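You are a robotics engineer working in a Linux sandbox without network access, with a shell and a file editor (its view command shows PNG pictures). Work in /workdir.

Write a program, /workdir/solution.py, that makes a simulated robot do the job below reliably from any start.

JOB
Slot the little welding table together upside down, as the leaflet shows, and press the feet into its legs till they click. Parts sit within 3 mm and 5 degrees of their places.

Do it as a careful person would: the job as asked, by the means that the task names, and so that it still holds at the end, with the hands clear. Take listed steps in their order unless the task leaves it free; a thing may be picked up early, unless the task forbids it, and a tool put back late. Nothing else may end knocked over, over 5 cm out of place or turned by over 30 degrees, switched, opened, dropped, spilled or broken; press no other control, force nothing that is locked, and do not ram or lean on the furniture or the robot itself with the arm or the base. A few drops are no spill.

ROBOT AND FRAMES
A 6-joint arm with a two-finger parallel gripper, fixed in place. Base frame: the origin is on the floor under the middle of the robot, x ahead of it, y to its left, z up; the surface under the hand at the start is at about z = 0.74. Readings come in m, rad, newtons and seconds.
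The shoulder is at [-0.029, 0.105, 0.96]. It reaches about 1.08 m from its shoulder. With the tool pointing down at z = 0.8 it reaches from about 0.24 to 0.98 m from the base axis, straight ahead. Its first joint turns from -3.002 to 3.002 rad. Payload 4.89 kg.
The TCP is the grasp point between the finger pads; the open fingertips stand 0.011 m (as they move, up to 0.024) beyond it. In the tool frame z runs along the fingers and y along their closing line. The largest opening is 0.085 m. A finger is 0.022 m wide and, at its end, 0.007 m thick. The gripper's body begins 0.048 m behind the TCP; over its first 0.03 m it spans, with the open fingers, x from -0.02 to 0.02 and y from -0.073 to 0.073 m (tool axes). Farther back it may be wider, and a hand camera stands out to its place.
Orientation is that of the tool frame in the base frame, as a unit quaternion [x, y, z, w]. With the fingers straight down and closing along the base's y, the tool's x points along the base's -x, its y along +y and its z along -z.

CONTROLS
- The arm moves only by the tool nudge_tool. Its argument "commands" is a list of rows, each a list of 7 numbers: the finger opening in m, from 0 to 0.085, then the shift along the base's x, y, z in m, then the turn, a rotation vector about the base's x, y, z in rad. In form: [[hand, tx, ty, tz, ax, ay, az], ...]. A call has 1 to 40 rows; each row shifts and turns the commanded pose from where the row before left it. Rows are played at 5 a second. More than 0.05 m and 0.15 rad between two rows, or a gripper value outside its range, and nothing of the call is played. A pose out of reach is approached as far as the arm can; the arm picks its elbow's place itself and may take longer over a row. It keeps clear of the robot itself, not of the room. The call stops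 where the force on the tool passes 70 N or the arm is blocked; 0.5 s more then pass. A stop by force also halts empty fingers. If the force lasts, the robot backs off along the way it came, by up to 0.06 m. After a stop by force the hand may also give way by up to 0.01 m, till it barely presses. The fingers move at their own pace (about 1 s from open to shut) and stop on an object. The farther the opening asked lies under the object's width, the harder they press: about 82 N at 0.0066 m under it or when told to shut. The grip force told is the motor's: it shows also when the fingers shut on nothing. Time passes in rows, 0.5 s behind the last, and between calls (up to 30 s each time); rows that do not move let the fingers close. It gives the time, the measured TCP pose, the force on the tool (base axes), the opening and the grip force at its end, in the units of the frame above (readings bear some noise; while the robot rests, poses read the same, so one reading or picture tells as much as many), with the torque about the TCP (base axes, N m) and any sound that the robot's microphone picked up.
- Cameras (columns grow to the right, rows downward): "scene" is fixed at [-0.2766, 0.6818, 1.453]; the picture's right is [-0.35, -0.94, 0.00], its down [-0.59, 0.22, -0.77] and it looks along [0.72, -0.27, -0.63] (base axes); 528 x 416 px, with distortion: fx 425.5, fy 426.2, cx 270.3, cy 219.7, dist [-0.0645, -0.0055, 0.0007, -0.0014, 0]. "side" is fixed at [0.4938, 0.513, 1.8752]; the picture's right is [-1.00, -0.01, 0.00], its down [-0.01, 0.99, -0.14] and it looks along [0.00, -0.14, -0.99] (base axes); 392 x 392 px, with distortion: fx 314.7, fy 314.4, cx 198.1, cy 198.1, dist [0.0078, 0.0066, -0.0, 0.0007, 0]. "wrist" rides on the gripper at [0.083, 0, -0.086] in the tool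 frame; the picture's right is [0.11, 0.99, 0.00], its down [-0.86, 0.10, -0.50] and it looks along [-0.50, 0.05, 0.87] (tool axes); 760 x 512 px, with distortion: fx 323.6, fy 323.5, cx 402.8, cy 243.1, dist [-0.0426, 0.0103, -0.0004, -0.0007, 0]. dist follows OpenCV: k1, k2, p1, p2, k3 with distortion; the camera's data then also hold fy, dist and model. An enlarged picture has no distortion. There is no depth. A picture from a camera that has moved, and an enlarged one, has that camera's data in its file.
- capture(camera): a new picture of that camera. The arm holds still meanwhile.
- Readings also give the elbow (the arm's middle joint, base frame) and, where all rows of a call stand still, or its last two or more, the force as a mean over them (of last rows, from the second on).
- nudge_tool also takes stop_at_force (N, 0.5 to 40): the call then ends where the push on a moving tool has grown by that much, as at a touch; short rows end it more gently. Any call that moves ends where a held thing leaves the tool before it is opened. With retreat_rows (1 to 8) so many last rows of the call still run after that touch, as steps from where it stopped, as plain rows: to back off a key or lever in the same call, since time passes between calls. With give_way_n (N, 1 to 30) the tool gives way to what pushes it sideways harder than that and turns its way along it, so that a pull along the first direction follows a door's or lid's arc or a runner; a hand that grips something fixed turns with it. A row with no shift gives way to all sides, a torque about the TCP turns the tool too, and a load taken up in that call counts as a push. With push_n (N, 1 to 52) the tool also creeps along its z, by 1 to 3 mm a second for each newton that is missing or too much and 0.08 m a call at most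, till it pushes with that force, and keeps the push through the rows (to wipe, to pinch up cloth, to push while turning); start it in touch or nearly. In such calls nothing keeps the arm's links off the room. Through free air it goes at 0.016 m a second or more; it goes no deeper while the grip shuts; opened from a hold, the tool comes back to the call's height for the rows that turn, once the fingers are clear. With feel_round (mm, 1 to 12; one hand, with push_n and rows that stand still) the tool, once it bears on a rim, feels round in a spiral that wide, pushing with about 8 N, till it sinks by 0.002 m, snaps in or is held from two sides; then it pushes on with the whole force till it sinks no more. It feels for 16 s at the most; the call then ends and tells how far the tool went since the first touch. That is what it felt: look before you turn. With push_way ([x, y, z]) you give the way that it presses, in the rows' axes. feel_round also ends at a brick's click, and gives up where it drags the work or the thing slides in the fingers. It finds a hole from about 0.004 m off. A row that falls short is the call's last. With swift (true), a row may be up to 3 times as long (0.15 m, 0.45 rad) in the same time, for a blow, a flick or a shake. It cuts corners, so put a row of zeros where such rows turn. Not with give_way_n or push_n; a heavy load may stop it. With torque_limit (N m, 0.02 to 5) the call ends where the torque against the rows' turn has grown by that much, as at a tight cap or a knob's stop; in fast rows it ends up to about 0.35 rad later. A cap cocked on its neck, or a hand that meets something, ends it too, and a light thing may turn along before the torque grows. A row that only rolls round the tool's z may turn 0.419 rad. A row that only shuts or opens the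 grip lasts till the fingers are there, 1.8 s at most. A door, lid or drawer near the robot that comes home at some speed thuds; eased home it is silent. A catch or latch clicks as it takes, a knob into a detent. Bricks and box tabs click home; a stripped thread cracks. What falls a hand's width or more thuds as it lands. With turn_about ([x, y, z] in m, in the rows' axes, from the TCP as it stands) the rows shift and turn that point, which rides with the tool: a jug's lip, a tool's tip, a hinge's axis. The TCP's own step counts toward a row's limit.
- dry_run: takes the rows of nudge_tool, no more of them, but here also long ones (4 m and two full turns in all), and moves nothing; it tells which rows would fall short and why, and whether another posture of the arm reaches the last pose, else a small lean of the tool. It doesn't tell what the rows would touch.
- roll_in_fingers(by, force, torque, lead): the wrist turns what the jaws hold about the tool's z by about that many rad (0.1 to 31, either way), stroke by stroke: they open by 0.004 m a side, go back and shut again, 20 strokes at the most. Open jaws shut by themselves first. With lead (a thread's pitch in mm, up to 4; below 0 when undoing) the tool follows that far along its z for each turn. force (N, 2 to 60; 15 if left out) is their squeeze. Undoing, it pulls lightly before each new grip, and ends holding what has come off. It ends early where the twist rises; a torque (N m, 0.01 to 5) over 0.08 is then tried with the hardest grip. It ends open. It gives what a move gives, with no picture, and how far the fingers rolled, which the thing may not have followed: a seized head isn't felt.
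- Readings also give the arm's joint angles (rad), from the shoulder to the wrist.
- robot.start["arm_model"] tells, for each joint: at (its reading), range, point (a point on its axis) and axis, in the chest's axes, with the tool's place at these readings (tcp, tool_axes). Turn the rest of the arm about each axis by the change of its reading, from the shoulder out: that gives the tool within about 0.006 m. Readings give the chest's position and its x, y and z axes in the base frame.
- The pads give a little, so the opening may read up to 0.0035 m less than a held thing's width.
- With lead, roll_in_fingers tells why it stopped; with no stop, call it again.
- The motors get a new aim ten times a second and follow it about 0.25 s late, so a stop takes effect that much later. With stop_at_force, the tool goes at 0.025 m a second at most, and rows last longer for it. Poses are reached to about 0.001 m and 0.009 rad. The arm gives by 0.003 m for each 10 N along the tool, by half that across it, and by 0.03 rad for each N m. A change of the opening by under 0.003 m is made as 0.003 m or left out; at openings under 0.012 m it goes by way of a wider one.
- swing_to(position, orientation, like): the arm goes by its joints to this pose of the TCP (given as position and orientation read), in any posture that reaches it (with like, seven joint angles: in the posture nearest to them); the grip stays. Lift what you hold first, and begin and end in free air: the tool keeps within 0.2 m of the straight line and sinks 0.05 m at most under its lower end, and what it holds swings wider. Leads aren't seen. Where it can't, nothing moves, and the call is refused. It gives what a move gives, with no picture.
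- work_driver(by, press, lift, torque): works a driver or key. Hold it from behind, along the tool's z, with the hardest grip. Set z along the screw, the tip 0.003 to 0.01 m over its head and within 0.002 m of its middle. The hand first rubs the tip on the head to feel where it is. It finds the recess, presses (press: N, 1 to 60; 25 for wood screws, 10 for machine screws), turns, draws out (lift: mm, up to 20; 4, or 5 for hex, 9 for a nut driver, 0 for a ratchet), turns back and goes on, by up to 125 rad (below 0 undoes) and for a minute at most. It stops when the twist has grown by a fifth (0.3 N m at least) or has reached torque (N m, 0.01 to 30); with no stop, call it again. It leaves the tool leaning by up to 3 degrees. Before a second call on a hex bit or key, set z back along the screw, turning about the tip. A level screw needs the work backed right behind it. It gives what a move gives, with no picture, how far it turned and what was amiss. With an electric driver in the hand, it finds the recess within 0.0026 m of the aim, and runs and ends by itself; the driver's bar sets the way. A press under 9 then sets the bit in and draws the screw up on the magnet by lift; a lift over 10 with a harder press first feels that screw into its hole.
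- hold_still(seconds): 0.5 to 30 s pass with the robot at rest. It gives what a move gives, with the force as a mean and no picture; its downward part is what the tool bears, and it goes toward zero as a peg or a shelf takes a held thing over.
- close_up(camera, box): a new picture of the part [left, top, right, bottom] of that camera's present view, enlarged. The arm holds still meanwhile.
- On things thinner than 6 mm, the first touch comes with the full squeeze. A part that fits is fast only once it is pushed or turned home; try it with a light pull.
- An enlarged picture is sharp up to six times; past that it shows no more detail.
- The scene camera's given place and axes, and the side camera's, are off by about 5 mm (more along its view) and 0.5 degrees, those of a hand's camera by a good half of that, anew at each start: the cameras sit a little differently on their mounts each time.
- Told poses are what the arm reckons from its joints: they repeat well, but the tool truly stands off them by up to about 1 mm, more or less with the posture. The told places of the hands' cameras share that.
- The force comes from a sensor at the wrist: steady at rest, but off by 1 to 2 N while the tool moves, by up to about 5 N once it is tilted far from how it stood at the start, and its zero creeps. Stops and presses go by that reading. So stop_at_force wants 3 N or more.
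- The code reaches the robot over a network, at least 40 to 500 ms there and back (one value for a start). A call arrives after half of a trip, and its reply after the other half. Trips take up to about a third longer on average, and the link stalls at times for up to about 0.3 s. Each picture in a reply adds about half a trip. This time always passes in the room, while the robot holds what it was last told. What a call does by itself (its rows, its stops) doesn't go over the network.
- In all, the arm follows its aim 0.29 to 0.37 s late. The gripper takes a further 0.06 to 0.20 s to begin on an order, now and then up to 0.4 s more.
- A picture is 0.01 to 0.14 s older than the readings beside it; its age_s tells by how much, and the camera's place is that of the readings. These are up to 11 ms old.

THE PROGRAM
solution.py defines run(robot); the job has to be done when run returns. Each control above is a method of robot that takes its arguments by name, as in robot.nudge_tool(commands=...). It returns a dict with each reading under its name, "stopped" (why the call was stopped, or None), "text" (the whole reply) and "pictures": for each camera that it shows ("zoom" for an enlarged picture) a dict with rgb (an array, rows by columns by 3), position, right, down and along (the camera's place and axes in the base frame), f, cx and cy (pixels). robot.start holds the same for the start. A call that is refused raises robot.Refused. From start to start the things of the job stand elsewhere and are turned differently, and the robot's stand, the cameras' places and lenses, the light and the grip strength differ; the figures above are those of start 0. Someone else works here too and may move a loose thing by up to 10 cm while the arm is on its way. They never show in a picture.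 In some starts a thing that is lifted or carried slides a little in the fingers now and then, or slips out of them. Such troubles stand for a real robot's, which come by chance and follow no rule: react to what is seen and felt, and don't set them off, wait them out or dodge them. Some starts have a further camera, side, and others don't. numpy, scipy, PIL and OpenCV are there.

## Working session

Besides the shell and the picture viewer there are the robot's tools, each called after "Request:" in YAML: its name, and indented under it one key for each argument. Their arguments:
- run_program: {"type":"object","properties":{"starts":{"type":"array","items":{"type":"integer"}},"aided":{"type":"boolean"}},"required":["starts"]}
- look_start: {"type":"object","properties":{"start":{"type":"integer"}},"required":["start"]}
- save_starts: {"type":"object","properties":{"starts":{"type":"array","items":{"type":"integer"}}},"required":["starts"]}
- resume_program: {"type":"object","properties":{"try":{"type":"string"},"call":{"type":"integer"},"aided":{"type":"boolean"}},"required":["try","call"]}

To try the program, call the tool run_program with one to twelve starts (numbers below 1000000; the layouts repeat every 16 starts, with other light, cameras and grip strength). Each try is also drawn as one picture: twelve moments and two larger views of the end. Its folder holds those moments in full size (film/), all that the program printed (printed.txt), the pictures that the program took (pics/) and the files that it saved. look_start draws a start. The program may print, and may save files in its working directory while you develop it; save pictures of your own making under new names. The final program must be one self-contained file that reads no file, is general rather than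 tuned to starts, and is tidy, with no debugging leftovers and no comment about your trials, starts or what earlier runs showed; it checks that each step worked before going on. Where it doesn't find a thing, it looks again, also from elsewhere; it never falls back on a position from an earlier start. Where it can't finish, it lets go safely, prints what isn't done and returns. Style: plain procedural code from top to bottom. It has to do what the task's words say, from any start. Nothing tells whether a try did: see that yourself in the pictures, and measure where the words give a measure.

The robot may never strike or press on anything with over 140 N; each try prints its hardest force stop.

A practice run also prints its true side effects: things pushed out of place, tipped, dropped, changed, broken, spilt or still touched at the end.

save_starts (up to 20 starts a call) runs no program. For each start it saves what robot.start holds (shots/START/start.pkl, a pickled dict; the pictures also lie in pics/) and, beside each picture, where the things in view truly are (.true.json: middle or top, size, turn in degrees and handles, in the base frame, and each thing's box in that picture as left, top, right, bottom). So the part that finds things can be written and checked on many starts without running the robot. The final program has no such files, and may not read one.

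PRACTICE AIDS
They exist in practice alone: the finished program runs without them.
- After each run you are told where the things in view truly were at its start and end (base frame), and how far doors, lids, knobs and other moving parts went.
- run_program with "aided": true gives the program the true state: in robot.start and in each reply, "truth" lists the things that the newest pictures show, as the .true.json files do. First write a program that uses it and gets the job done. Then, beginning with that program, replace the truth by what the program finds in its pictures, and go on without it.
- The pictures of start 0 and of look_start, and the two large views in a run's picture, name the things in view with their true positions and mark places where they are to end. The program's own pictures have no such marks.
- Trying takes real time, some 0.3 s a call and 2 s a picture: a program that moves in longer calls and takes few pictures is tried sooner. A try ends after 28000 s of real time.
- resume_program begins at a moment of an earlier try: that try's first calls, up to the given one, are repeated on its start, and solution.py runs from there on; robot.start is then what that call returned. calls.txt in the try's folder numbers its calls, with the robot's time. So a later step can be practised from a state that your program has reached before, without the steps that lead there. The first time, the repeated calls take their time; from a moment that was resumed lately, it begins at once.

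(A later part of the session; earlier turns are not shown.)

```bash
cd /workdir; wc dev/p1.py dev/p2.py dev/p3.py; cat dev/p1.py
```

```text
  708  4092 31487 dev/p1.py
  324  2050 16600 dev/p2.py
  670  3932 31815 dev/p3.py
 1702 10074 79902 total
"""Slot the little welding table together upside down and press its feet home.

The order is the leaflet's: long ribs into the plate, cross ribs into the long
ribs, legs into the corner pockets, feet into the legs.  Parts are found by
fitting their edges to pictures of the wrist camera, which is first calibrated
on the plate.  Poses are 4 x 4 matrices in the base frame.  A part's frame lies
in the middle of its top face, with z up and x along its length.
"""
from functools import cache
from itertools import product
from types import SimpleNamespace

import cv2
import numpy as np
from scipy import fft
from scipy.optimize import least_squares
from scipy.spatial.transform import Rotation

MM = 0.001
UP = np.array([0.0, 0.0, 1.0])
ROUGH_BENCH_HEIGHT = 0.74
WIDE_OPEN = 0.085
FINGER_PLAY = 0.011
RIB_HEIGHT = 0.032
COMB_DEPTH = 0.023
UNFIT = -99


class Trouble(Exception):
    """A step could not be done."""


# ---------------------------------------------------------------- geometry

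def pose(shift=(0, 0, 0), turn=(0, 0, 0)):
    frame = np.eye(4)
    frame[:3, :3] = cv2.Rodrigues(np.array(turn, float))[0]
    frame[:3, 3] = shift
    return frame


def spin(angle):
    return pose(turn=(0, 0, angle))


def apply(frame, points):
    return np.asarray(points) @ frame[:3, :3].T + frame[:3, 3]


def inverse(frame):
    return np.linalg.inv(frame)


def unit(vector):
    return vector / np.maximum(np.linalg.norm(vector, axis=-1, keepdims=True), 1e-12)


def raised(frame, height):
    return pose(UP * height) @ frame


def turned_about(frame, point, turn):
    return pose(point, turn) @ pose(-np.asarray(point)) @ frame


def turn_between(start, end):
    return Rotation.from_matrix(end[:3, :3] @ start[:3, :3].T).as_rotvec()


def distance(one, other):
    return np.linalg.norm(one[:3, 3] - other[:3, 3])


def blend(start, end, share):
    shift = (end[:3, 3] - start[:3, 3]) * share
    return pose(shift) @ turned_about(start, start[:3, 3], turn_between(start, end) * share)


def heading(vector):
    return np.arctan2(vector[1], vector[0])


def wrap(angle, period=2 * np.pi):
    return (angle + period / 2) % period - period / 2


def frame_from_axes(origin, axes):
    return pose(origin, Rotation.from_matrix(np.array(axes).T).as_rotvec())


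def corners(box):
    return np.array([[x, y, z] for x in box[0] for y in box[1] for z in box[2]])


# ---------------------------------------------------------------- shapes
# Sizes are the kit's proportions in mm; its true scale is measured on the plate.
# An edge piece holds its two ends and the normals of the two faces that meet there.

def edge(start, end, pieces, normals=(UP, 0 * UP), trim=0.06):
    stops = np.linspace(trim, 1 - trim, pieces + 1)[:, None]
    points = (np.array(start) * (1 - stops) + np.array(end) * stops) * MM
    return [[a, b, *normals] for a, b in zip(points[:-1], points[1:])]


def moved_edges(frame, edges, scale=1.0):
    return np.hstack([apply(frame, edges[:, :2] * scale), edges[:, 2:] @ frame[:3, :3].T])


def rectangle(left, right, near, far, piece):
    ring = np.array([(left, near, 0), (right, near, 0), (right, far, 0), (left, far, 0)])
    edges = []
    for start, end in zip(ring, np.roll(ring, -1, 0)):
        length = np.linalg.norm(end - start)
        edges += edge(start, end, max(1, round(length / piece)), trim=min(0.15, 2 / length))
    return edges


def circle(centre, radius, pieces, slopes=((0, 1), (0, 0))):
    edges = []
    for angle in np.arange(pieces) * 2 * np.pi / pieces:
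        out = spin(angle)[:3, 0]
        middle, half = centre + radius * out, np.cross(UP, out) * radius * 0.08
        edges += edge(middle - half, middle + half, 1, [a * out + b * UP for a, b in slopes], 0)
    return edges


def cylinder(radius, top, bottom):
    edges = []
    for angle in np.arange(24) * np.pi / 12:
        rim, faces = radius * spin(angle)[:3, 0], [spin(angle + d)[:3, 0] for d in (-0.131, 0.131)]
        edges += edge(rim + top * UP, rim + bottom * UP, 2, faces)
    return edges


def plate_edges():
    edges = rectangle(-122, 122, -92, 92, 18)
    for x, y in product((-50, 0, 50), (-25, 25)):
        edges += circle((x, y, 0), 7.9, 12)
    return edges


def slot_edges():
    return sum((rectangle(x - 10.2, x + 10.2, y - 2.2, y + 2.2, 7)
                for x, y in product((-45, 45), (-76, -46, 46, 76))), [])


def rib_edges(stretches):
    """The stretches of a rib's top face; their short ends are repeated to give them weight."""
    edges = sum((rectangle(left, right, -2, 2, 9) for left, right in stretches), [])
    ends = [piece for piece in edges if abs(piece[0][0] - piece[1][0]) < 1e-6]
    return edges + ends * (12 // len(ends))


def notch(x, mouth, inward):
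    return [(x - 4.3, mouth), (x - 2.3, mouth + 3 * inward), (x - 2.3, -16),
            (x + 2.3, -16), (x + 2.3, mouth + 3 * inward), (x + 4.3, mouth)]


def rib_body(half):
    """All edges of a rib, from the right half of its profile, taken clockwise.

    Those across its thickness are repeated to give them weight.
    """
    ring = np.insert(np.vstack([half, np.flipud(half) * (-1, 1)]), 1, 0, axis=1)
    edges, across = [], np.array([0, 1.0, 0])
    outs = unit(np.cross(np.roll(ring, -1, 0) - ring, across))
    for start, end, out, before in zip(ring, np.roll(ring, -1, 0), outs, np.roll(outs, 1, 0)):
        pieces = round(np.linalg.norm(end - start) / 9)
        for face in (across, -across):
            edges += edge(start + 2 * face, end + 2 * face, pieces, (out, face))
        if start[2] in (0, -32) and abs(start[0]) > 38:
            edges += edge(start - 2 * across, start + 2 * across, 1, (UP * np.sign(out + before), 0 * UP)) * 3
    return edges


def leg_edges():
    edges = rectangle(-10.5, 10.5, -10.5, 10.5, 5)
    edges += [[start - 0.11 * UP, end - 0.11 * UP, -UP, 0 * UP] for start, end, _, _ in edges]
    for angle in np.arange(4) * np.pi / 2:
        out, side = spin(angle)[:3, :2].T
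        start, end = 12.5 * out - 10 * side, 12.5 * out + 10 * side
        edges += edge(start, end, 4, (UP, out))
        edges += edge(start - 109.5 * UP, end - 109.5 * UP, 3, (-UP, out))
        for bend in np.radians([0, 22.5, 45, 67.5, 90]):
            top = 10 * (out + side) + 2.5 * spin(angle + bend)[:3, 0]
            faces = [spin(angle + np.clip(bend + d, 0, np.pi / 2))[:3, 0] for d in (-0.2, 0.2)]
            edges += edge(top, top - 110 * UP, 8, faces)
    return edges


def foot_edges():
    bevel = (0.77, 0.64)
    edges = circle((0, 0, 0), 12, 24, ((0, 1), bevel))
    edges += circle((0, 0, -3), 14.45, 24, (bevel, (1, 0)))
    edges += circle((0, 0, -14), 14.45, 24, ((1, 0), (0, -1)))
    edges += circle((0, 0, -23), 8.8, 16, ((0.3, -0.95), (0, 0)))
    return edges + cylinder(14.45, -3, -14)


def foot_body():
    """The outline of a foot from any side.  Its profile's corners are split into fine facets."""
    profile = np.array([(0, 0), (12, 0), (14.45, -3), (14.45, -14), (10.3, -14), (10.3, -21), (8.8, -23), (0, -23)])
    slopes = -heading(np.diff(profile, axis=0).T) % (2 * np.pi)
    edges = circle((0, 0, -21), 10.3, 8, ((0, -1), (0, 0)))
    for (radius, z), start, end in zip(profile[1:], slopes, slopes[1:]):
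        stops = np.linspace(start, end, max(0, int((end - start) / 0.44) + 2))
        for pair in zip(stops, stops[1:]):
            faces = [(np.sin(slope), np.cos(slope)) for slope in pair]
            edges += circle((0, 0, z), radius, 24 if radius > 11 else 8, faces)
    return edges + cylinder(14.45, -3, -14) + cylinder(10.3, -15, -21)


def shape(name, edges, size, symmetry, top, grip=(0, 0), depth=0, tilt=0.0, sweep=0.0, body=None, likeness=0.72):
    """A kind of part.

    top: height of its top face over the bench while it is loose.
    grip: depth of the gripped spot under its top, and of the fingertips beyond that spot.
    depth: how far it goes into its seat.
    tilt, sweep: how it is tipped and slid to find a seat that has no lead-in.
    body: the edges to go by once it has left its first place or is built on.
    likeness: the match with the pictures that leaves no doubt about a fallen one.
    """
    box = np.array([[-size[0] / 2, size[0] / 2], [-size[1] / 2, size[1] / 2], [-size[2], 0]])
    return SimpleNamespace(name=name, edges=np.array(edges), box=box * MM, width=size[1] * MM,
                           symmetry=symmetry, top=top * MM, grip=np.array(grip) * MM,
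                           depth=depth * MM, tilt=tilt, sweep=sweep * MM,
                           body=np.array(body or edges), likeness=likeness)


LONG_RIB_TOP = [(-116, -110.3), (-101.7, -80.3), (-71.7, 71.7), (80.3, 101.7), (110.3, 116)]
LONG_RIB_SIDE = notch(76, 0, -1) + notch(106, 0, -1) + [
    (116, 0), (118, -3), (118, -32), (55, -32), (55, -39.5), (35, -39.5), (35, -32)]
CROSS_RIB_SIDE = [(88, 0), (88, -29), (86, -32)] + notch(76, -32, 1)[::-1] + notch(46, -32, 1)[::-1]

PLATE = shape("plate", plate_edges() + slot_edges(), (244, 184, 8), 2, 8, body=plate_edges())
LONG_RIB = shape("long rib", rib_edges(LONG_RIB_TOP), (236, 4, 39.5), 2, 45, (11, 11), 7.5, 0.2, 1.8,
                 body=rib_body(LONG_RIB_SIDE))
CROSS_RIB = shape("cross rib", rib_edges([(-88, 88)]), (176, 4, 32), 2, 45, (11, 11), 32,
                  body=rib_body(CROSS_RIB_SIDE))
LEG = shape("leg", leg_edges(), (25, 25, 110), 4, 110, (18, 14), 32, 0.09, 3.5, likeness=0.62)
FOOT = shape("foot", foot_edges(), (29, 29, 23), 24, 23, (8.5, 5.5), 9, body=foot_body(), likeness=0.62)
KINDS = (LONG_RIB, CROSS_RIB, LEG, FOOT)


def is_rib(kind):
    return kind is LONG_RIB or kind is CROSS_RIB


def fingertip_reach(opening):
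    """How far the fingertips stand beyond the TCP; they swing back as they open."""
    return np.sqrt(0.057 ** 2 - (opening / 2 - 0.005) ** 2) - 0.0325


def hand_boxes(opening):
    """The hand in the tool frame: fingers and their links, then body and cameras."""
    gap, tip = opening / 2 / MM, fingertip_reach(opening) / MM
    finger = [[(-11, 11), (gap, gap + 7), (tip - 38, tip)],
              [(-8, 8), (gap + 7, gap + 13.5), (tip - 44, tip - 6)],
              [(-19, 19), (gap, gap + 32), (tip - 62, tip - 42)],
              [(-19, 19), (gap / 2, 50 + gap / 2), (-60, tip - 62)],
              [(-19, 19), (0, 63 + gap / 4), (-95, -55)]]
    mirrored = [[x, (-y[1], -y[0]), z] for x, y, z in finger]
    body = [[(-38, 38), (-38, 38), (-200, -95)],
            [(58, 102), (-22, 22), (-125, -78)],
            [(-58, -33), (-14, 14), (-125, -83)]]
    return np.array(finger + mirrored + body) * MM


# ---------------------------------------------------------------- the arm

def camera_frame(picture):
    return frame_from_axes(picture["position"], [picture[k] for k in ("right", "down", "along")])


def connect(robot):
    """Collect the arm's measures and its present state."""
    start, model = robot.start, robot.start["arm_model"]
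    chest = frame_from_axes(start["chest position"], start["chest axes"])
    tool = chest @ frame_from_axes(model["tcp"], model["tool_axes"])
    points, hinge = apply(chest, model["point"]), chest[:3, :3] @ model["axis"][1]
    span = [np.linalg.norm(np.cross(points[b] - points[a], hinge)) for a, b in ((1, 3), (3, 4))]
    wrist = apply(inverse(tool), points[5])
    camera = start["pictures"]["wrist"]
    return SimpleNamespace(
        robot=robot, reading=start, aim=tool, opening=WIDE_OPEN, camera=camera, heard="",
        mount=inverse(tool) @ camera_frame(camera), mount_error=np.eye(4),
        shoulder=points[0], upper=span[0], fore=span[1], aside=(points[5] - points[0]) @ hinge,
        wrist_link=np.hypot(*wrist[:2]), hand_length=-wrist[2],
        roll_limit=model["range"][6][1] - 0.06)


def measured(arm):
    return pose(arm.reading["position"], Rotation.from_quat(arm.reading["orientation"]).as_rotvec())


def outward(arm, point):
    return unit((point - arm.shoulder) * [1, 1, 0])


def posture(arm, tool):
    """For a tool pose: the reach to spare, the last joint's angle and points along the arm."""
    wrist = tool[:3, 3] - arm.hand_length * tool[:3, 2] - arm.shoulder
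    swing = heading(wrist) - np.arcsin(min(1, arm.aside / np.hypot(*wrist[:2])))
    hinge = spin(swing)[:3, 1]
    back = unit(np.cross(hinge, tool[:3, 2]))
    knuckle = wrist + arm.wrist_link * back
    end = knuckle - arm.aside * hinge
    length = np.linalg.norm(end)
    along = (length ** 2 + arm.upper ** 2 - arm.fore ** 2) / (2 * length)
    rise = np.sqrt(max(arm.upper ** 2 - along ** 2, 0))
    elbow = (along * end + rise * np.cross(end, hinge)) / length
    roll = np.arctan2(-back @ tool[:3, 1], back @ tool[:3, 0])
    links = [np.linspace(a, b, 8) for a, b in ((wrist, knuckle), (knuckle, end), (end, elbow))]
    return arm.upper + arm.fore - length - 0.008, roll, np.vstack(links) + arm.shoulder


def reachable(arm, tool):
    spare, roll, _ = posture(arm, tool)
    return 0 < spare < 0.55 and abs(roll) < arm.roll_limit


def leaned(arm, tool, angle):
    """The tool turned about its TCP so that the fingers point away from the robot."""
    return turned_about(tool, tool[:3, 3], np.cross(outward(arm, tool[:3, 3]), UP) * angle)


def within_reach(arm, tool):
    for angle in np.arange(0, 0.9, 0.02):
        if posture(arm, leaned(arm, tool, angle))[0] > 0.005:
            break
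    return leaned(arm, tool, angle)


def fingers_down(point, yaw):
    return pose(point, (0, 0, yaw)) @ pose(turn=(np.pi, 0, 0))


def move(arm, goals, step=0.045, rest=0, **options):
    """Go straight from goal to goal.  Tells whether the arm got through without a stop."""
    path = [arm.aim]
    for goal in goals:
        start = path[-1]
        rows = max(distance(start, goal) / step, np.linalg.norm(turn_between(start, goal)) / 0.14)
        path += [blend(start, goal, share) for share in np.linspace(0, 1, int(rows) + 2)[1:]]
    path += [path[-1]] * rest
    for first in range(0, len(path) - 1, 40):
        part = path[first:first + 41]
        rows = [[arm.opening, *(b[:3, 3] - a[:3, 3]), *turn_between(a, b)]
                for a, b in zip(part[:-1], part[1:])]
        arm.reading = arm.robot.nudge_tool(commands=np.round(rows, 7).tolist(), **options)
        arm.aim = part[-1]
        arm.heard += str(arm.reading.get("heard", ""))
        if arm.reading["stopped"]:
            here = measured(arm)
            line = [blend(a, b, share) for a, b in zip(part[:-1], part[1:])
                    for share in np.linspace(0, 1, int(distance(a, b) / 0.0002) + 2)]
            arm.aim = min(line, key=lambda on: distance(on, here)
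                          + 0.02 * np.abs(on - here)[:3, :3].max())
            return False
    return True


def glide(arm, goals, step=0.045):
    """Move through free air, where the readings also correct the record of the aim."""
    done = move(arm, goals, step, rest=2)
    if done:
        here = measured(arm)
        astray = distance(arm.aim, here) > 0.003 or np.abs(arm.aim - here)[:3, :3].max() > 0.025
< truncated lines 374-404 >
...es

def project(lens, frame, points):
    """Pixels of points in the base frame, for a camera at this frame."""
    local = (np.asarray(points) - frame[:3, 3]) @ frame[:3, :3]
    flat = local[..., :2] / np.maximum(local[..., 2:], 0.005)
    if lens.get("dist") is not None:
        k1, k2, p1, p2, k3 = lens["dist"]
        square = np.minimum((flat ** 2).sum(-1, keepdims=True), 3.5)
        radial = 1 + square * (k1 + square * (k2 + square * k3))
        flat = flat * (radial + 2 * (flat @ [p2, p1])[..., None]) + square * [p2, p1]
    return flat * [lens["f"], lens.get("fy", lens["f"])] + [lens["cx"], lens["cy"]]


def paint(mask, view, points):
    pixels = np.clip(project(view.lens, view.frame, points), -5000, 5000)
    cv2.fillConvexPoly(mask, cv2.convexHull(np.round(pixels).astype(np.int32)), 1)


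def make_view(arm, picture):
    told = camera_frame(picture)
    view = SimpleNamespace(
        lens=picture, told=told, frame=told @ arm.mount_error, tool=told @ inverse(arm.mount),
        image=cv2.GaussianBlur(picture["rgb"].astype(np.float32), (0, 0), 0.7))
    hand = np.zeros(view.image.shape[:2], np.uint8)
    for box in hand_boxes(arm.reading["grip_width"])[:10]:
        paint(hand, view, apply(view.tool, corners(box)))
    hand[[0, -1]] = hand[:, [0, -1]] = 1
    view.free = 1 - cv2.dilate(hand, np.ones((7, 7))).astype(np.float32)
    return view


def photograph(arm, points=None):
    """A picture of the wrist camera, enlarged on the given points."""
    if points is None:
        return make_view(arm, arm.robot.capture(camera="wrist")["pictures"]["wrist"])
    size = np.array(arm.camera["rgb"].shape[1::-1])
    pixels = project(arm.camera, measured(arm) @ arm.mount @ arm.mount_error, points)
    low, high = np.clip(pixels.min(0), 0, size), np.clip(pixels.max(0), 0, size)
    half = size / 2 * np.clip(((high - low) / size).max(), 0.2, 0.9)
    middle = np.clip((low + high) / 2, half, size - half)
    box = [int(round(value)) for value in (*(middle - half), *(middle + half))]
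    return make_view(arm, arm.robot.close_up(camera="wrist", box=box)["pictures"]["zoom"])


def disc(centre, radius):
    return np.array([centre + radius * spin(angle)[:3, 0] for angle in np.arange(0, 6.2, 0.39)])


def sample(image, pixels, method=cv2.INTER_LINEAR):
    flat = pixels.reshape(len(pixels), -1, 2).astype(np.float32)
    return cv2.remap(image, flat, None, method).reshape(pixels.shape[:-1] + image.shape[2:])


def ground_grid(centre, radius, cell):
    steps = np.arange(-radius, radius, cell)
    x, y = np.meshgrid(steps, steps)
    return np.dstack([x, y, 0 * x]) + centre


def edge_image(image, blur):
    """Edges as complex numbers: their doubled direction, and a strength of up to 1."""
    rows, columns = np.gradient(cv2.GaussianBlur(np.log(image + 15), (0, 0), blur), axis=(0, 1))
    doubled = ((columns + 1j * rows) ** 2).mean(2)
    return doubled / (np.abs(doubled) + (0.024 / blur) ** 2)


def edge_field(views, grid):
    """The edges that the views show on a grid of points."""
    total, count = 0, 0
    for view in views:
        pixels = project(view.lens, view.frame, grid)
        weight = cv2.erode(sample(view.free, pixels, cv2.INTER_NEAREST), np.ones((5, 5)))
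        total = total + weight * edge_image(sample(view.image, pixels), 0.8)
        count = count + (weight > 0)
    return (total / np.maximum(count, 1)).astype(np.complex64)


def match_outline(views, edges, scale, centre, radius, yaws, cell, count):
    """The level poses near centre at which the edges of a top face match best."""
    grid = ground_grid(centre, radius, cell)
    side = len(grid)
    size = fft.next_fast_len(side + int(np.abs(edges[:, :2, :2]).max() * 1.5 / cell))
    spectrum = fft.fft2(edge_field(views, grid), (size, size))
    best, best_yaw = np.zeros((side, side), np.float32), np.zeros((side, side))
    for yaw in yaws:
        ends = apply(spin(yaw), edges[:, :2]) * scale / cell
        cells = np.round(-ends.mean(1)).astype(int) % size
        kernel = np.zeros((size, size), np.complex64)
        np.add.at(kernel, (cells[:, 1], cells[:, 0]), -np.exp(-2j * heading((ends[:, 1] - ends[:, 0]).T)))
        score = fft.ifft2(spectrum * fft.fft2(kernel)).real[:side, :side] / len(edges)
        best_yaw[score > best] = yaw
        best = np.maximum(best, score)
    peaks = np.argwhere((best == cv2.dilate(best, np.ones((9, 9)))) & (best > 0.15))
    peaks = sorted(map(tuple, peaks), key=lambda at: -best[at])[:count]
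    return [(best[at], pose(grid[at], UP * best_yaw[at])) for at in peaks]


def in_sight(edges, cameras):
    """Which edge pieces show from these places, given in the part's frame."""
    normals = edges[:, 2:]
    facing = np.tensordot(cameras, normals, (-1, -1)) > (normals * edges[:, :1]).sum(2)
    rounded = (normals[:, 0] * normals[:, 1]).sum(1) > 0.9
    end_on = np.abs(unit(cameras) @ unit(edges[:, 1] - edges[:, 0]).T) > 0.93
    return np.where(rounded, facing[..., 0] != facing[..., 1], facing.any(-1) & ~end_on)


def find_edges(view, edges, frame, scale, reach):
    """Look across each edge piece in sight, up to reach (m), for an edge in the picture."""
    ends = apply(frame, edges[:, :2] * scale)
    sight = view.frame[:3, 3] - ends.mean(1)
    pixels = project(view.lens, view.frame, ends)
    shown = in_sight(edges, apply(inverse(frame), view.frame[:3, 3]) / scale)
    shown &= (sample(view.free, pixels) > 0.99).all(1)
    if not shown.any():
        return None
    middle, along = pixels[shown].mean(1), pixels[shown, 1] - pixels[shown, 0]
    normal = unit(along[:, ::-1] * [-1, 1])
    density = view.lens["f"] / np.linalg.norm(sight[shown], axis=1).mean()
    span = np.clip(np.ceil(max(reach, 0.0005) * density), 2, 60)
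    offsets = np.arange(-span - 1, span + 1.1, 0.5)
    comb = (middle[:, None, None] + along[:, None, None] * np.linspace(-0.5, 0.5, 7)[:, None, None]
            + normal[:, None, None] * offsets[:, None])
    profile = sample(view.image, comb, cv2.INTER_CUBIC).mean(1)
    slope = np.linalg.norm(profile[:, 2:] - profile[:, :-2], axis=2)
    before, here, after = slope[:, :-2], slope[:, 1:-1], slope[:, 2:]
    contrast = here / (profile[:, 2:-2].mean(2) + 30)
    peak = (here >= before) & (here > after) & (contrast > 0.03)
    peak &= sample(view.free, comb[:, 3, 2:-2]) > 0.99
    merit = peak * np.sqrt(contrast) * np.exp(-(offsets[2:-2] / span) ** 2)
    at = np.arange(len(middle)), merit.argmax(1)
    bend = np.minimum(before[at] - 2 * here[at] + after[at], -1e-6)
    offset = offsets[2:-2][at[1]] + 0.25 * (before[at] - after[at]) / bend
    found = merit[at] > 0
    return SimpleNamespace(view=view, points=edges[shown, :2].mean(1)[found], normal=normal[found],
                           pixels=(middle + normal * offset[:, None])[found], span=span,
                           shown=shown, matched=found & (np.abs(offset) < span / 2))


def edge_errors(hits, camera, frame, scale):
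    """How far the found edges lie from the model's, with stray ones played down."""
    pixels = project(hits.view.lens, camera, apply(frame, hits.points * scale))
    error = ((pixels - hits.pixels) * hits.normal).sum(1) / (0.25 * hits.span)
    return np.sign(error) * np.sqrt(np.log1p(error ** 2))


def support(edges, seen):
    """The share of matched edges; for a long part that of its sides or its ends, whichever is lower."""
    lengthwise = np.abs(edges[:, 1] - edges[:, 0]).argmax(1) == 0
    lengthwise &= np.ptp(edges[:, :2, 0]) > 0.08
    shares = []
    for group in np.unique(lengthwise):
        matched = [match for hits in seen for match in hits.matched[lengthwise[hits.shown] == group]]
        shares.append(sum(matched) / max(len(matched), 2))
    return min(shares)


def fit_pose(views, edges, frame, scale, spread, reaches):
    """Fit a part's pose to the pictures.  Gives it and the share of its edges that match.

    spread tells how far it may be off: along and about its own three axes.
    """
    def placed(values):
        return frame @ pose(*(values * spread).reshape(2, 3))

    def look(reach):
        found = [find_edges(view, edges, placed(change), scale, reach) for view in views]
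        return [hits for hits in found if hits]

    def errors(values):
        return np.concatenate([edge_errors(hits, hits.view.frame, placed(values), scale)
                               for hits in seen] + [values])

    change = np.zeros(6)
    for reach in reaches:
        seen = look(reach)
        change = least_squares(errors, change, max_nfev=12).x
    return placed(change), support(edges, look(0))


# ---------------------------------------------------------------- keeping clear

def lattice(box, spacing):
    axes = [np.linspace(low, high, int((high - low) / spacing) + 2) for low, high in box]
    points = corners(axes)
    return points[np.isclose(points[:, :, None], box).any((1, 2))]


@cache
def hand_balls(opening):
    """Balls (x, y, z, radius) that cover the hand, with a margin round all but the fingers."""
    balls = []
    for box in hand_boxes(opening):
        spacing, radius = (0.006, 0) if box[2, 1] > 0 else (0.015, 0.005)
        balls.append(np.insert(lattice(box, spacing), 3, radius, axis=1))
    return np.vstack(balls)


def boxes_of(bench, parts):
    return [(part.frame, part.kind.box * bench.scale) for part in parts]


def obstacles(bench, *without):
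    parts = [part for part in bench.loose + bench.placed if all(part is not other for other in without)]
    return boxes_of(bench, parts) + [(bench.plate, PLATE.box * bench.scale)] + bench.leaflet + bench.racks


def gaps(points, boxes):
    """How far each point lies from the nearest of the boxes."""
    nearest, columns = np.ones(len(points)), np.vstack([points.T, np.ones(len(points))])
    for frame, box in boxes:
        local = inverse(frame)[:3] @ columns
        outside = local - np.clip(local, box[:, :1], box[:, 1:])
        nearest = np.minimum(nearest, (outside * outside).sum(0))
    return np.sqrt(nearest)


def clearance(arm, bench, tool, balls, boxes):
    """The room left round the hand and the arm at a tool pose."""
    links = posture(arm, tool)[2]
    points = np.vstack([apply(tool, balls[:, :3]), links])
    radii = np.r_[balls[:, 3], np.full(len(links), 0.07)]
    return (np.minimum(gaps(points, boxes), points[:, 2] - bench.height) - radii).min()


def travel(arm, bench, goal, held=None):
    """Go to a pose over all that is in the way.  A part is carried low and gently."""
    balls, boxes = hand_balls(arm.opening), obstacles(bench)
    if held:
        load = apply(held.frame, lattice(held.kind.box * bench.scale, 0.015))
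        balls = np.vstack([balls, np.insert(load, 3, 0, axis=1)])
    lowest = bench.height + (0.045 if held else 0.145) + balls[:, 2].max()
    for height, bulge in product(lowest + np.arange(0, 0.3, 0.015), (0, 0.025, -0.025, 0.05, -0.05)):
        way = route(arm, goal, height, bulge)
        high = [tool for tool in way if tool[2, 3] > height - MM]
        high += [blend(a, b, 0.5) for a, b in zip(high, high[1:])]
        if all(clearance(arm, bench, tool, balls, boxes) > 0.016 for tool in high):
            break
    if held: log('carry',held.kind.name,max(height,goal[2,3])-bench.height,bulge)
    return glide(arm, way, 0.022 if held else 0.045)


def viewpoint(arm, bench, target, away, roll=0.0, slant=0.0):
    """A tool pose from which the camera sees the target past the fingers."""
    ray, balls = pose(turn=(0, -0.17, 0))[:3, 2], hand_balls(arm.opening)
    upright = fingers_down(target, heading(-outward(arm, target)) - roll)
    for lean in np.arange(slant, 1.2, 0.05):
        for length in np.arange(away, 0.8, 0.02):
            tool = leaned(arm, upright, lean) @ pose(-arm.mount[:3, 3] - ray * length)
            if (tool[2, 3] > bench.height + 0.19
                    and clearance(arm, bench, tool, balls, obstacles(bench)) > 0.03):
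                break
        if reachable(arm, tool):
            return tool
    return arm.aim


# ---------------------------------------------------------------- the plate

def calibrate(arm, bench, views, reaches):
    """Fit the plate's pose, the kit's scale and the wrist camera's mount to the pictures."""
    spread = np.array([0.02, 0.02, 0.01, 0.002, 0.002, 0.1, 0.05] + [0.004] * 3 + [0.006] * 3)
    level, scale = pose(bench.plate[:3, 3], UP * heading(bench.plate[:3, 0])), bench.scale

    def unpack(values):
        values = values * spread
        return level @ pose(values[:3], values[3:6]), scale + values[6], pose(values[7:10], values[10:])

    def errors(values):
        plate, size, mount = unpack(values)
        return np.concatenate([edge_errors(hits, hits.view.told @ mount, plate, size)
                               for hits in seen] + [2 * values])

    change = np.r_[np.zeros(7), arm.mount_error[:3, 3], turn_between(np.eye(4), arm.mount_error)] / spread
    for reach in reaches:
        seen = [find_edges(view, PLATE.edges, bench.plate, bench.scale, reach) for view in views]
        seen = [hits for hits in seen if hits]
        change = least_squares(errors, change, max_nfev=20).x
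        bench.plate, bench.scale, arm.mount_error = unpack(change)
        for view in views:
            view.frame = view.told @ arm.mount_error
    bench.height = bench.plate[2, 3] + PLATE.box[2, 0] * bench.scale
    return sum(hits.matched.sum() for hits in seen) / (len(PLATE.edges) * len(views))


def find_plate(arm, bench):
    """Search from where the scene camera points outwards, and calibrate on the plate."""
    scene = arm.robot.start["pictures"]["scene"]
    focus = scene["position"] + scene["along"] * (ROUGH_BENCH_HEIGHT - scene["position"][2]) / scene["along"][2]
    for swing in (0, 0.35, -0.35, 0.8, -0.8, 1.3, -1.3):
        bench.height, arm.mount_error = ROUGH_BENCH_HEIGHT, np.eye(4)
        centre = apply(spin(swing), focus) + 0.008 * UP
        travel(arm, bench, viewpoint(arm, bench, centre, 0.5))
        views = [photograph(arm)]
        matches = [(score, scale, frame) for scale in np.arange(0.86, 1.15, 0.02)
                   for score, frame in match_outline(views, PLATE.edges, scale, centre, 0.38,
                                                     np.arange(0, np.pi, 0.03), 0.0025, 1)]
        if not matches:
            continue
        _, bench.scale, bench.plate = max(matches, key=lambda match: match[0])
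        if calibrate(arm, bench, views, (0.006, 0.004, 0, 0)) < 0.35:
            continue
        for roll, slant in ((0, 0.45), (1.7, 0), (0, 0), (-1.7, 0)):
            travel(arm, bench, viewpoint(arm, bench, bench.plate[:3, 3], 0.28, roll, slant))
            views.append(photograph(arm, apply(bench.plate, corners(PLATE.box * bench.scale * 1.1))))
            matched = calibrate(arm, bench, views, (0.008, 0.005, 0.003, 0.002, 0, 0))
        if matched > 0.55:
            return views
    raise Trouble("the plate was not found")
```

```bash
cd /workdir; sed -n 370,408p dev/p1.py; cat dev/p2.py
```

```text
        if astray:
            done = move(arm, goals[-1:], rest=2)
    return done


def route(arm, goal, height, bulge):
    """Up, round the robot in a bulging arc without overwinding the wrist, and down."""
    ends = []
    for tool in (arm.aim, goal):
        top = within_reach(arm, raised(tool, max(0, height - tool[2, 3])))
        offset = top[:3, 3] - arm.shoulder
        local = spin(-heading(offset)) @ top
        axis = np.cross(-UP, local[:3, 2])
        lean = unit(axis) * np.arctan2(np.linalg.norm(axis), -local[2, 2])
        roll = posture(arm, tool)[1]
        roll += wrap(np.pi - heading((pose(turn=-lean) @ local)[:3, 0]) - roll)
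        ends.append([heading(offset), np.hypot(*offset[:2]), offset[2], roll, *lean])
    change = np.abs(np.subtract(*ends))
    count = int(max(np.linalg.norm(change[:3]) / 0.04, (change[0] + change[3:].sum()) / 0.13))
    stops, share = np.linspace(*ends, count + 2), np.linspace(0, 1, count + 2)
    stops[:, 1] += 2 * bulge * np.sqrt(share * (1 - share))
    stops[:, 2] += (share ** 2 - share) * max(0, ends[1][2] - ends[0][2])
    way = [within_reach(arm, pose(arm.shoulder, UP * swing) @ pose((radius, 0, z), lean)
                        @ fingers_down((0, 0, 0), np.pi - roll)) for swing, radius, z, roll, *lean in stops]
    climbs = [[within_reach(arm, raised(tool, z)) for z in np.arange(0.04, height - tool[2, 3], 0.04)]
              for tool in (arm.aim, goal)]
    return climbs[0] + way + climbs[1][::-1] + [goal]


# ---------------------------------------------------------------- pictures

def project(lens, frame, points):
    """Pixels of points in the base frame, for a camera at this frame."""
    local = (np.asarray(points) - frame[:3, 3]) @ frame[:3, :3]
    flat = local[..., :2] / np.maximum(local[..., 2:], 0.005)
    if lens.get("dist") is not None:
        k1, k2, p1, p2, k3 = lens["dist"]
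        square = np.minimum((flat ** 2).sum(-1, keepdims=True), 3.5)
        radial = 1 + square * (k1 + square * (k2 + square * k3))


# ---------------------------------------------------------------- finding the parts

def new_part(kind, frame, merit=1.0, fallen=False):
    """merit: how well it matched the pictures.  stuck_at: where it was pulled in vain."""
    return SimpleNamespace(kind=kind, frame=frame, merit=merit, fallen=fallen, stuck_at=[])


def sighting(bench, kind, frame, merit, fallen):
    """A part as the pictures suggest it; it counts less where a close look showed none before."""
    doubts = sum(ghost.kind is kind and distance(ghost.frame, frame) < 0.01 for ghost in bench.ghosts)
    return new_part(kind, frame, merit - 0.1 * doubts, fallen)


def best_of(parts):
    return max(parts, key=lambda part: part.merit)


def leaflet_sides(views, sheet):
    """How clearly two side edges show in the plane of the sheet, and where."""
    across, up = np.meshgrid(np.linspace(-0.26, 0.26, 261), np.arange(0.01, 0.22, 0.002))
    strength = edge_field(views, apply(sheet, np.dstack([0 * up, across, up]))).real.mean(0)
    sides = [np.argmax(strength * (across[0] * sign > 0.16)) for sign in (-1, 1)]
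    return strength[sides].sum(), across[0, sides]


def find_leaflet(arm, bench, views):
    """The box that the leaning leaflet fills, found by its lower edge behind the plate."""
    ahead = outward(arm, bench.plate[:3, 3])
    centre = np.r_[bench.plate[:2, 3], bench.height] + 0.19 * ahead
    line = np.array(edge((0, -200, 0), (0, 200, 0), 80, trim=0))
    yaws = heading(ahead) + np.arange(-0.6, 0.6, 0.01)
    for _, frame in match_outline(views, line, 1, centre, 0.42, yaws, 0.002, 100):
        if np.linalg.norm(frame[:3, 3] - centre) < 0.22:
            sheet = max((frame @ pose(turn=(0, lean, 0)) for lean in np.arange(0.3, 0.7, 0.02)),
                        key=lambda sheet: leaflet_sides(views, sheet)[0])
            sides = leaflet_sides(views, sheet)[1] + (-0.005, 0.005)
            return [(sheet, np.array([(-0.005, 0.02), sides, (0, 0.78 * np.ptp(sides))]))]
    return []


def colour_at(views, points):
    pixels = [project(view.lens, view.frame, points) for view in views]
    colours = np.vstack([sample(view.image, at)[sample(view.free, at) > 0.99]
                         for view, at in zip(views, pixels)])
    return np.median(colours, axis=0) + 1 if len(colours) else np.ones(3)


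def right_colour(bench, kind, colours):
    """Legs are redder than the plate, feet darker; ribs are bare metal."""
    colours = colours / bench.steel
    if kind is LEG:
        return colours[..., 0] > 1.35 * colours[..., 1]
    return colours.max(-1) < (0.75 if kind is FOOT else np.inf)


def refine(bench, views, kind, frame):
    if frame[2, 2] > 0.999:
        edges, spread = kind.edges, (0.003, 0.003, 0.001, 0, 0, 0.1)
    else:
        edges, spread = kind.body, (0.0004, 0.0004, 0.0004, 0.004, 0.004, 0.004)
    return fit_pose(views, edges, frame, bench.scale, np.array(spread), (0.003, 0.0015, 0))


def overlaps(bench, part, others, margin=0.005):
    half = 0.9 * max(part.kind.box[0, 1] - 0.015, 0)
    spine = apply(part.frame, np.linspace((-half, 0, -0.01), (half, 0, -0.01), 9))
    return gaps(spine, boxes_of(bench, others)).min() < margin


def find_parts(bench, views, kind, centre, radius, least, rise=0.0):
    """Loose parts of a kind that stand near centre and match at least so well, the best first."""
    centre = np.r_[centre[:2], bench.height + (kind.top + rise) * bench.scale]
    outline = kind.edges[(kind.edges[:, :2, 2] > -0.004).all(1)]
    yaws = np.arange(0, 2 * np.pi / kind.symmetry, 0.0018 / kind.box[0, 1])
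    candidates, parts = [], []
    for score, frame in match_outline(views, outline, bench.scale, centre, radius, yaws, 0.0012, 24):
        colour = colour_at(views, apply(frame, disc(0 * UP, 0.0115 * bench.scale)[:16:4]))
        if score > least - 0.2 and right_colour(bench, kind, colour):
            frame, matched = refine(bench, views, kind, frame)
            candidates.append(sighting(bench, kind, frame, (score + matched) / 2, rise > 0))
    others = bench.placed + [part for part in bench.loose if part.kind is not kind]
    for part in sorted(candidates, key=lambda part: -part.merit):
        level = abs(part.frame[2, 3] - centre[2]) < 0.0035
        if part.merit > least and level and not overlaps(bench, part, parts + others, 0.012):
            parts.append(part)
    return parts


def masked(bench, view, kind):
    """The view with other colours left out, and the leaflet and the known parts played down."""
    known = np.zeros(view.free.shape, np.uint8)
    for frame, box in boxes_of(bench, bench.loose + bench.placed) + bench.leaflet:
        paint(known, view, apply(frame, corners(box + (-MM, MM))))
    likely = cv2.morphologyEx(np.uint8(right_colour(bench, kind, view.image)), cv2.MORPH_OPEN, np.ones((7, 7)))
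    weight = cv2.dilate(likely, np.ones((11, 11))) * (1 - np.float32(0.4) * known)
    return SimpleNamespace(**{**vars(view), "free": view.free * weight})


def best_outline(views, fields, edges, frames):
    """Of many poses, the one whose edges fall best on those of the pictures, and its score."""
    scores = 0
    for view, field in zip(views, fields):
        owner, piece = np.nonzero(in_sight(edges, (inverse(frames) @ view.frame)[:, :3, 3]))
        ends = edges[piece, :2] @ frames[owner, :3, :3].swapaxes(1, 2) + frames[owner, None, :3, 3]
        pixels = project(view.lens, view.frame, ends)
        along = (pixels[:, 1] - pixels[:, 0]) @ (1, 1j) + 1e-9
        column, row = np.clip(pixels.mean(1) + 0.5, 0, np.flip(field.shape) - 1).astype(int).T
        agreement = -(field[row, column] * along.conj() / along).real
        total, length = (np.bincount(owner, np.abs(along) * share, len(frames)) for share in (agreement, 1))
        scores = scores + total / (length + 1) / len(views)
    return scores.max(), frames[scores.argmax()]


def jittered(frame, spread, random):
    changes = random.normal(size=(250, 6)) * spread * (random.random((250, 6)) < 0.5)
    frames = np.tile(np.eye(4), (251, 1, 1))
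    frames[1:, :3, :3], frames[1:, :3, 3] = Rotation.from_rotvec(changes[:, 3:]).as_matrix(), changes[:, :3]
    return frame @ frames


def lying_outlines(view, edges, centre, radius):
    """The level poses near centre, rolled anyhow about x, in which a part's outline matches best."""
    yaws, guesses = np.arange(0, np.pi, 0.003 / edges[:, :2, 0].max()), []
    for roll in np.arange(12) * np.pi / 6:
        rolled = moved_edges(pose(turn=(roll, 0, 0)), edges)
        outline = rolled[in_sight(rolled, 10 * UP) & (np.abs(unit(rolled[:, 1] - rolled[:, 0])[:, 2]) < 0.9)]
        guesses += [(score, frame @ pose(turn=(roll, 0, 0)))
                    for score, frame in match_outline([view], outline, 1, centre, radius, yaws, 0.0016, 8)]
    return [frame for _, frame in sorted(guesses, key=lambda guess: -guess[0])[:60]]


def find_fallen(bench, views, kind, centre, radius):
    """The best match for a part that lies anyhow near centre.

    Its outlines in the first view give guesses; the other views tell their height and slope.
    The best of them is then tried in all other attitudes.
    """
    def fitted(frames):
        score, frame = best_outline(views, fields, edges, np.array(frames))
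        for size in (1, 1, 0.5, 0.25):
            score, frame = best_outline(views, fields, edges, jittered(frame, size * spread, random))
        frame, matched = fit_pose(views, edges, frame, 1, spread, (0.002, 0.001, 0))
        spine = apply(frame, np.outer(np.linspace(-half, half, 9), (0.8, 0, 0)))
        possible = (apply(frame, edges[:, 0])[:, 2].min() > bench.height - 0.004
                    and np.median(gaps(spine, obstacles(bench))) > 0.0008)
        unlikely = is_rib(kind) and frame[2, 2] < -0.9
        return sighting(bench, kind, frame @ laid, possible * (score + matched) / 2 - 0.06 * unlikely, True)

    laid = pose(turn=(0, np.pi / 2 * (kind is LEG), 0)) @ pose(-kind.box.mean(1) * bench.scale)
    edges, half = moved_edges(laid, kind.body, bench.scale), np.ptp(kind.box, axis=1).max() / 2
    spread = np.array([0.002 + 0.04 * half, 0.0025, 0.0025, 0.25, 0.003 / half, 0.003 / half])
    dips = np.arctan(np.linspace(-0.035, 0.035, 15) / max(half, 0.055))
    open_views = [masked(bench, view, kind) for view in views]
    fields = [edge_image(view.image, 1.5) * view.free for view in open_views]
    random, parts = np.random.default_rng(0), [new_part(kind, pose(centre), merit=0)]
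    for guess in lying_outlines(open_views[0], edges, centre, radius):
        ray, hinge = views[0].frame[:3, 3] - guess[:3, 3], np.cross(UP, guess[:3, 0])
        parts.append(fitted([pose(ray / ray[2] * rise) @ turned_about(guess, guess[:3, 3], hinge * dip)
                             for rise in np.arange(-0.018, 0.045, 0.004) for dip in dips]))
    best = best_of(parts)
    if best.merit > 0.4:
        parts += [fitted([best.frame @ inverse(laid) @ pose(turn=turn)])
                  for turn in Rotation.create_group("I").as_rotvec()]
    best = best_of(parts);log('FALLEN' if best.merit>.6 else 'fallen',best.merit,truth_near(kind,best.frame,bench))
    return best_of(parts)


def remember(bench, parts):
    bench.loose = [part for part in bench.loose if not overlaps(bench, part, parts)] + parts


def forget(bench, part):
    bench.loose = [other for other in bench.loose if distance(other.frame, part.frame) > 0.005]


def missing(bench, kind):
    return 4 - sum(part.kind is kind for part in bench.loose + bench.placed)


def look_around(arm, bench, turn):
    """Wide pictures of the bench on both sides of the plate, from other places at each turn."""
    ahead = outward(arm, bench.plate[:3, 3])
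    aside, beyond = ((0.3, 0.03), (0.42, 0.18), (0.25, -0.12))[turn % 3]
    views = []
    for side in (-1, 0, 1):
        target = bench.plate[:3, 3] + side * aside * np.cross(UP, ahead) + beyond * ahead
        travel(arm, bench, viewpoint(arm, bench, target, 0.5 if side else 0.42))
        views.append(photograph(arm))
    return views


def look_closely(arm, bench, target, sides):
    """Enlarged pictures of a place, from sides that are given by roll and slant."""
    views = []
    for roll, slant in sides:
        travel(arm, bench, viewpoint(arm, bench, target, 0.33, roll, slant))
        views.append(photograph(arm, disc(target, 0.18)))
    return views


def confirm(arm, bench, guess):
    """Look closely at where a part seems to stand, and note all of its kind that stand there."""
    views = look_closely(arm, bench, guess.frame[:3, 3], ((-0.5, 0.25), (0.5, 0)))
    remember(bench, find_parts(bench, views, guess.kind, guess.frame[:3, 3], 0.2, 0.7))


def survey(arm, bench, kinds, turns):
    """Look over the whole bench for standing parts of these kinds."""
    for turn in range(turns):
        wide = look_around(arm, bench, turn)
        bench.leaflet = bench.leaflet or find_leaflet(arm, bench, wide)
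        for kind in kinds:
            for guess in find_parts(bench, wide, kind, bench.plate[:3, 3], 0.7, 0.45)[:8]:
                if missing(bench, kind) > 0 and not overlaps(bench, guess, bench.loose):
                    confirm(arm, bench, guess)
        if all(missing(bench, kind) <= 0 for kind in kinds):
            break


def follow_plate(arm, bench):
    """The plate lies loose: see whether it has been pushed, with all that is on it."""
    centre, yaws = bench.plate[:3, 3], heading(bench.plate[:3, 0]) + np.arange(-0.6, 0.6, 0.01)
    views = look_closely(arm, bench, centre, ((-1.5, 0), (1.5, 0)))
    matches = match_outline(views, PLATE.edges, bench.scale, centre, 0.28, yaws, 0.0015, 5)
    spread = np.array([0.003, 0.003, 0, 0, 0, 0.03])
    frame, matched = max((fit_pose(views, PLATE.body, guess, bench.scale, spread, (0.003, 0.0015, 0))
                          for _, guess in [(1, bench.plate)] + matches), key=lambda fit: fit[1])
    outline = corners(PLATE.box)
    log('plate',matched,(inverse(bench.plate)@frame)[:3,3]*1000,np.abs(apply(frame, outline) - apply(bench.plate, outline)).max()*1000)
    if matched > 0.4 and np.abs(apply(frame, outline) - apply(bench.plate, outline)).max() > 0.0012:
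        log('MOVED')
        for part in bench.placed:
            part.frame = frame @ inverse(bench.plate) @ part.frame
        bench.plate = frame


def both_ends(bench, frame):
    return [frame, frame @ pose(UP * LEG.box[2, 0] * bench.scale, (np.pi, 0, 0))]


def squareness(bench, tool, camera, end):
    """How squarely a camera sees the end of a leg; 0 if it is hidden or too slanted."""
    sight = unit(camera[:3, 3] - end[:3, 3])
    boxes = obstacles(bench) + [(tool, box) for box in hand_boxes(WIDE_OPEN)[:10]]
    line = np.linspace(end[:3, 3] + 0.03 * sight, camera[:3, 3], 40)
    clear = gaps(line, boxes).min() > 0.008 and sight @ camera[:3, 2] < -0.83
    return clear * max(sight @ end[:3, 2] - 0.3, 0)


def open_end(bench, views, frame):
    """A leg's frame at its open end, where the bore shows dark within the rim."""
    def openness(view, end):
        inside = ground_grid(0 * UP, 0.008, 0.002).reshape(-1, 3) + (MM, MM, 0)
        bore, rim = (sample(view.image, project(view.lens, view.frame, apply(end, points * bench.scale)))[:, 0] + 5
                     for points in (inside, disc(0 * UP, 0.0115)[:16:4]))
        log('END',squareness(bench, view.tool, view.frame, end),np.percentile(bore, 15) / np.median(rim)) if squareness(bench, view.tool, view.frame, end) and (len(views)>1 or np.percentile(bore, 15) / np.median(rim)>.45) else 0
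        return squareness(bench, view.tool, view.frame, end) * (0.6 - np.percentile(bore, 15) / np.median(rim))

    return max(both_ends(bench, frame), key=lambda end: sum(openness(view, end) for view in views))


def look_at_ends(arm, bench, leg):
    """Find out which way round a fallen leg lies, as only one of its ends takes a foot."""
    views = []
    for end in both_ends(bench, leg.frame):
        tools = [viewpoint(arm, bench, end[:3, 3] + end[:3, 2] * (length, length, 0), 0.22, roll, slant)
                 for length, roll, slant in product((0, 0.07, 0.14), np.arange(-2.4, 2.5, 0.8), (0, 0.5, -0.4))]
        travel(arm, bench, max(tools, key=lambda tool: min(squareness(bench, tool, tool @ arm.mount, end), 0.35)))
        views.append(photograph(arm, disc(end[:3, 3], 0.04)))
    leg.frame = open_end(bench, views, leg.frame)


def middle_of(bench, part):
    return apply(part.frame, part.kind.box.mean(1) * bench.scale)


def search_at(arm, bench, kind, place, level=0.02):
    """Look for a missing part near a place; a faint match off to the side gets a second look."""
    guesses = []
    while missing(bench, kind) > 0 and len(guesses) < 2:
        target = np.r_[place[:2], bench.height + level]
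        views = look_closely(arm, bench, target, ((0, 0), (-1.5, 0.3), (1.5, -0.3)))
        for rise in (0, 0.007, 0.04)[:3 if kind is LEG else 1]:
            if missing(bench, kind) > 0:
                remember(bench, find_parts(bench, views, kind, target, 0.2, 0.76, rise))
        if missing(bench, kind) > 0:
            guesses.append(find_fallen(bench, views, kind, target, 0.2))
            place = middle_of(bench, guesses[-1])
            if guesses[-1].merit > kind.likeness:
                bench.loose.append(guesses[-1])
            if guesses[-1].merit < 0.5 or np.hypot(*(place - target)[:2]) < 0.04:
                break
    return guesses


def spread_out(places, spacing):
    kept = []
    for place in places:
        if all(np.hypot(*(place - other)[:2]) > spacing for other in kept):
            kept.append(place)
    return kept


def search(arm, bench, kind):
    """Find a part that was moved or has fallen: first where such parts were last, then all over."""
    log('SEARCH',kind.name)
    places, guesses = spread_out([place for lost, place in bench.trail[::-1] if lost is kind], 0.08), []
    for place in places:
        guesses += search_at(arm, bench, kind, place)
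    if kind is FOOT:
        guesses += search_at(arm, bench, kind, bench.plate[:3, 3], LEG.top * bench.scale + 0.01)
    if missing(bench, kind) > 0:
        log('WIDER')
        survey(arm, bench, [kind], 2)
    around = [spot for place in places[:1] for spot in disc(place, 0.2)[::3]]
    for place in spread_out(around + [bench.plate[:3, 3]] + bench.spots, 0.13):
        guesses += search_at(arm, bench, kind, place)
    if missing(bench, kind) > 0 and best_of(guesses).merit > kind.likeness - 0.13:
        bench.loose.append(best_of(guesses))
    for part in bench.loose:
        if part.kind is LEG and part.fallen:
            look_at_ends(arm, bench, part)
```

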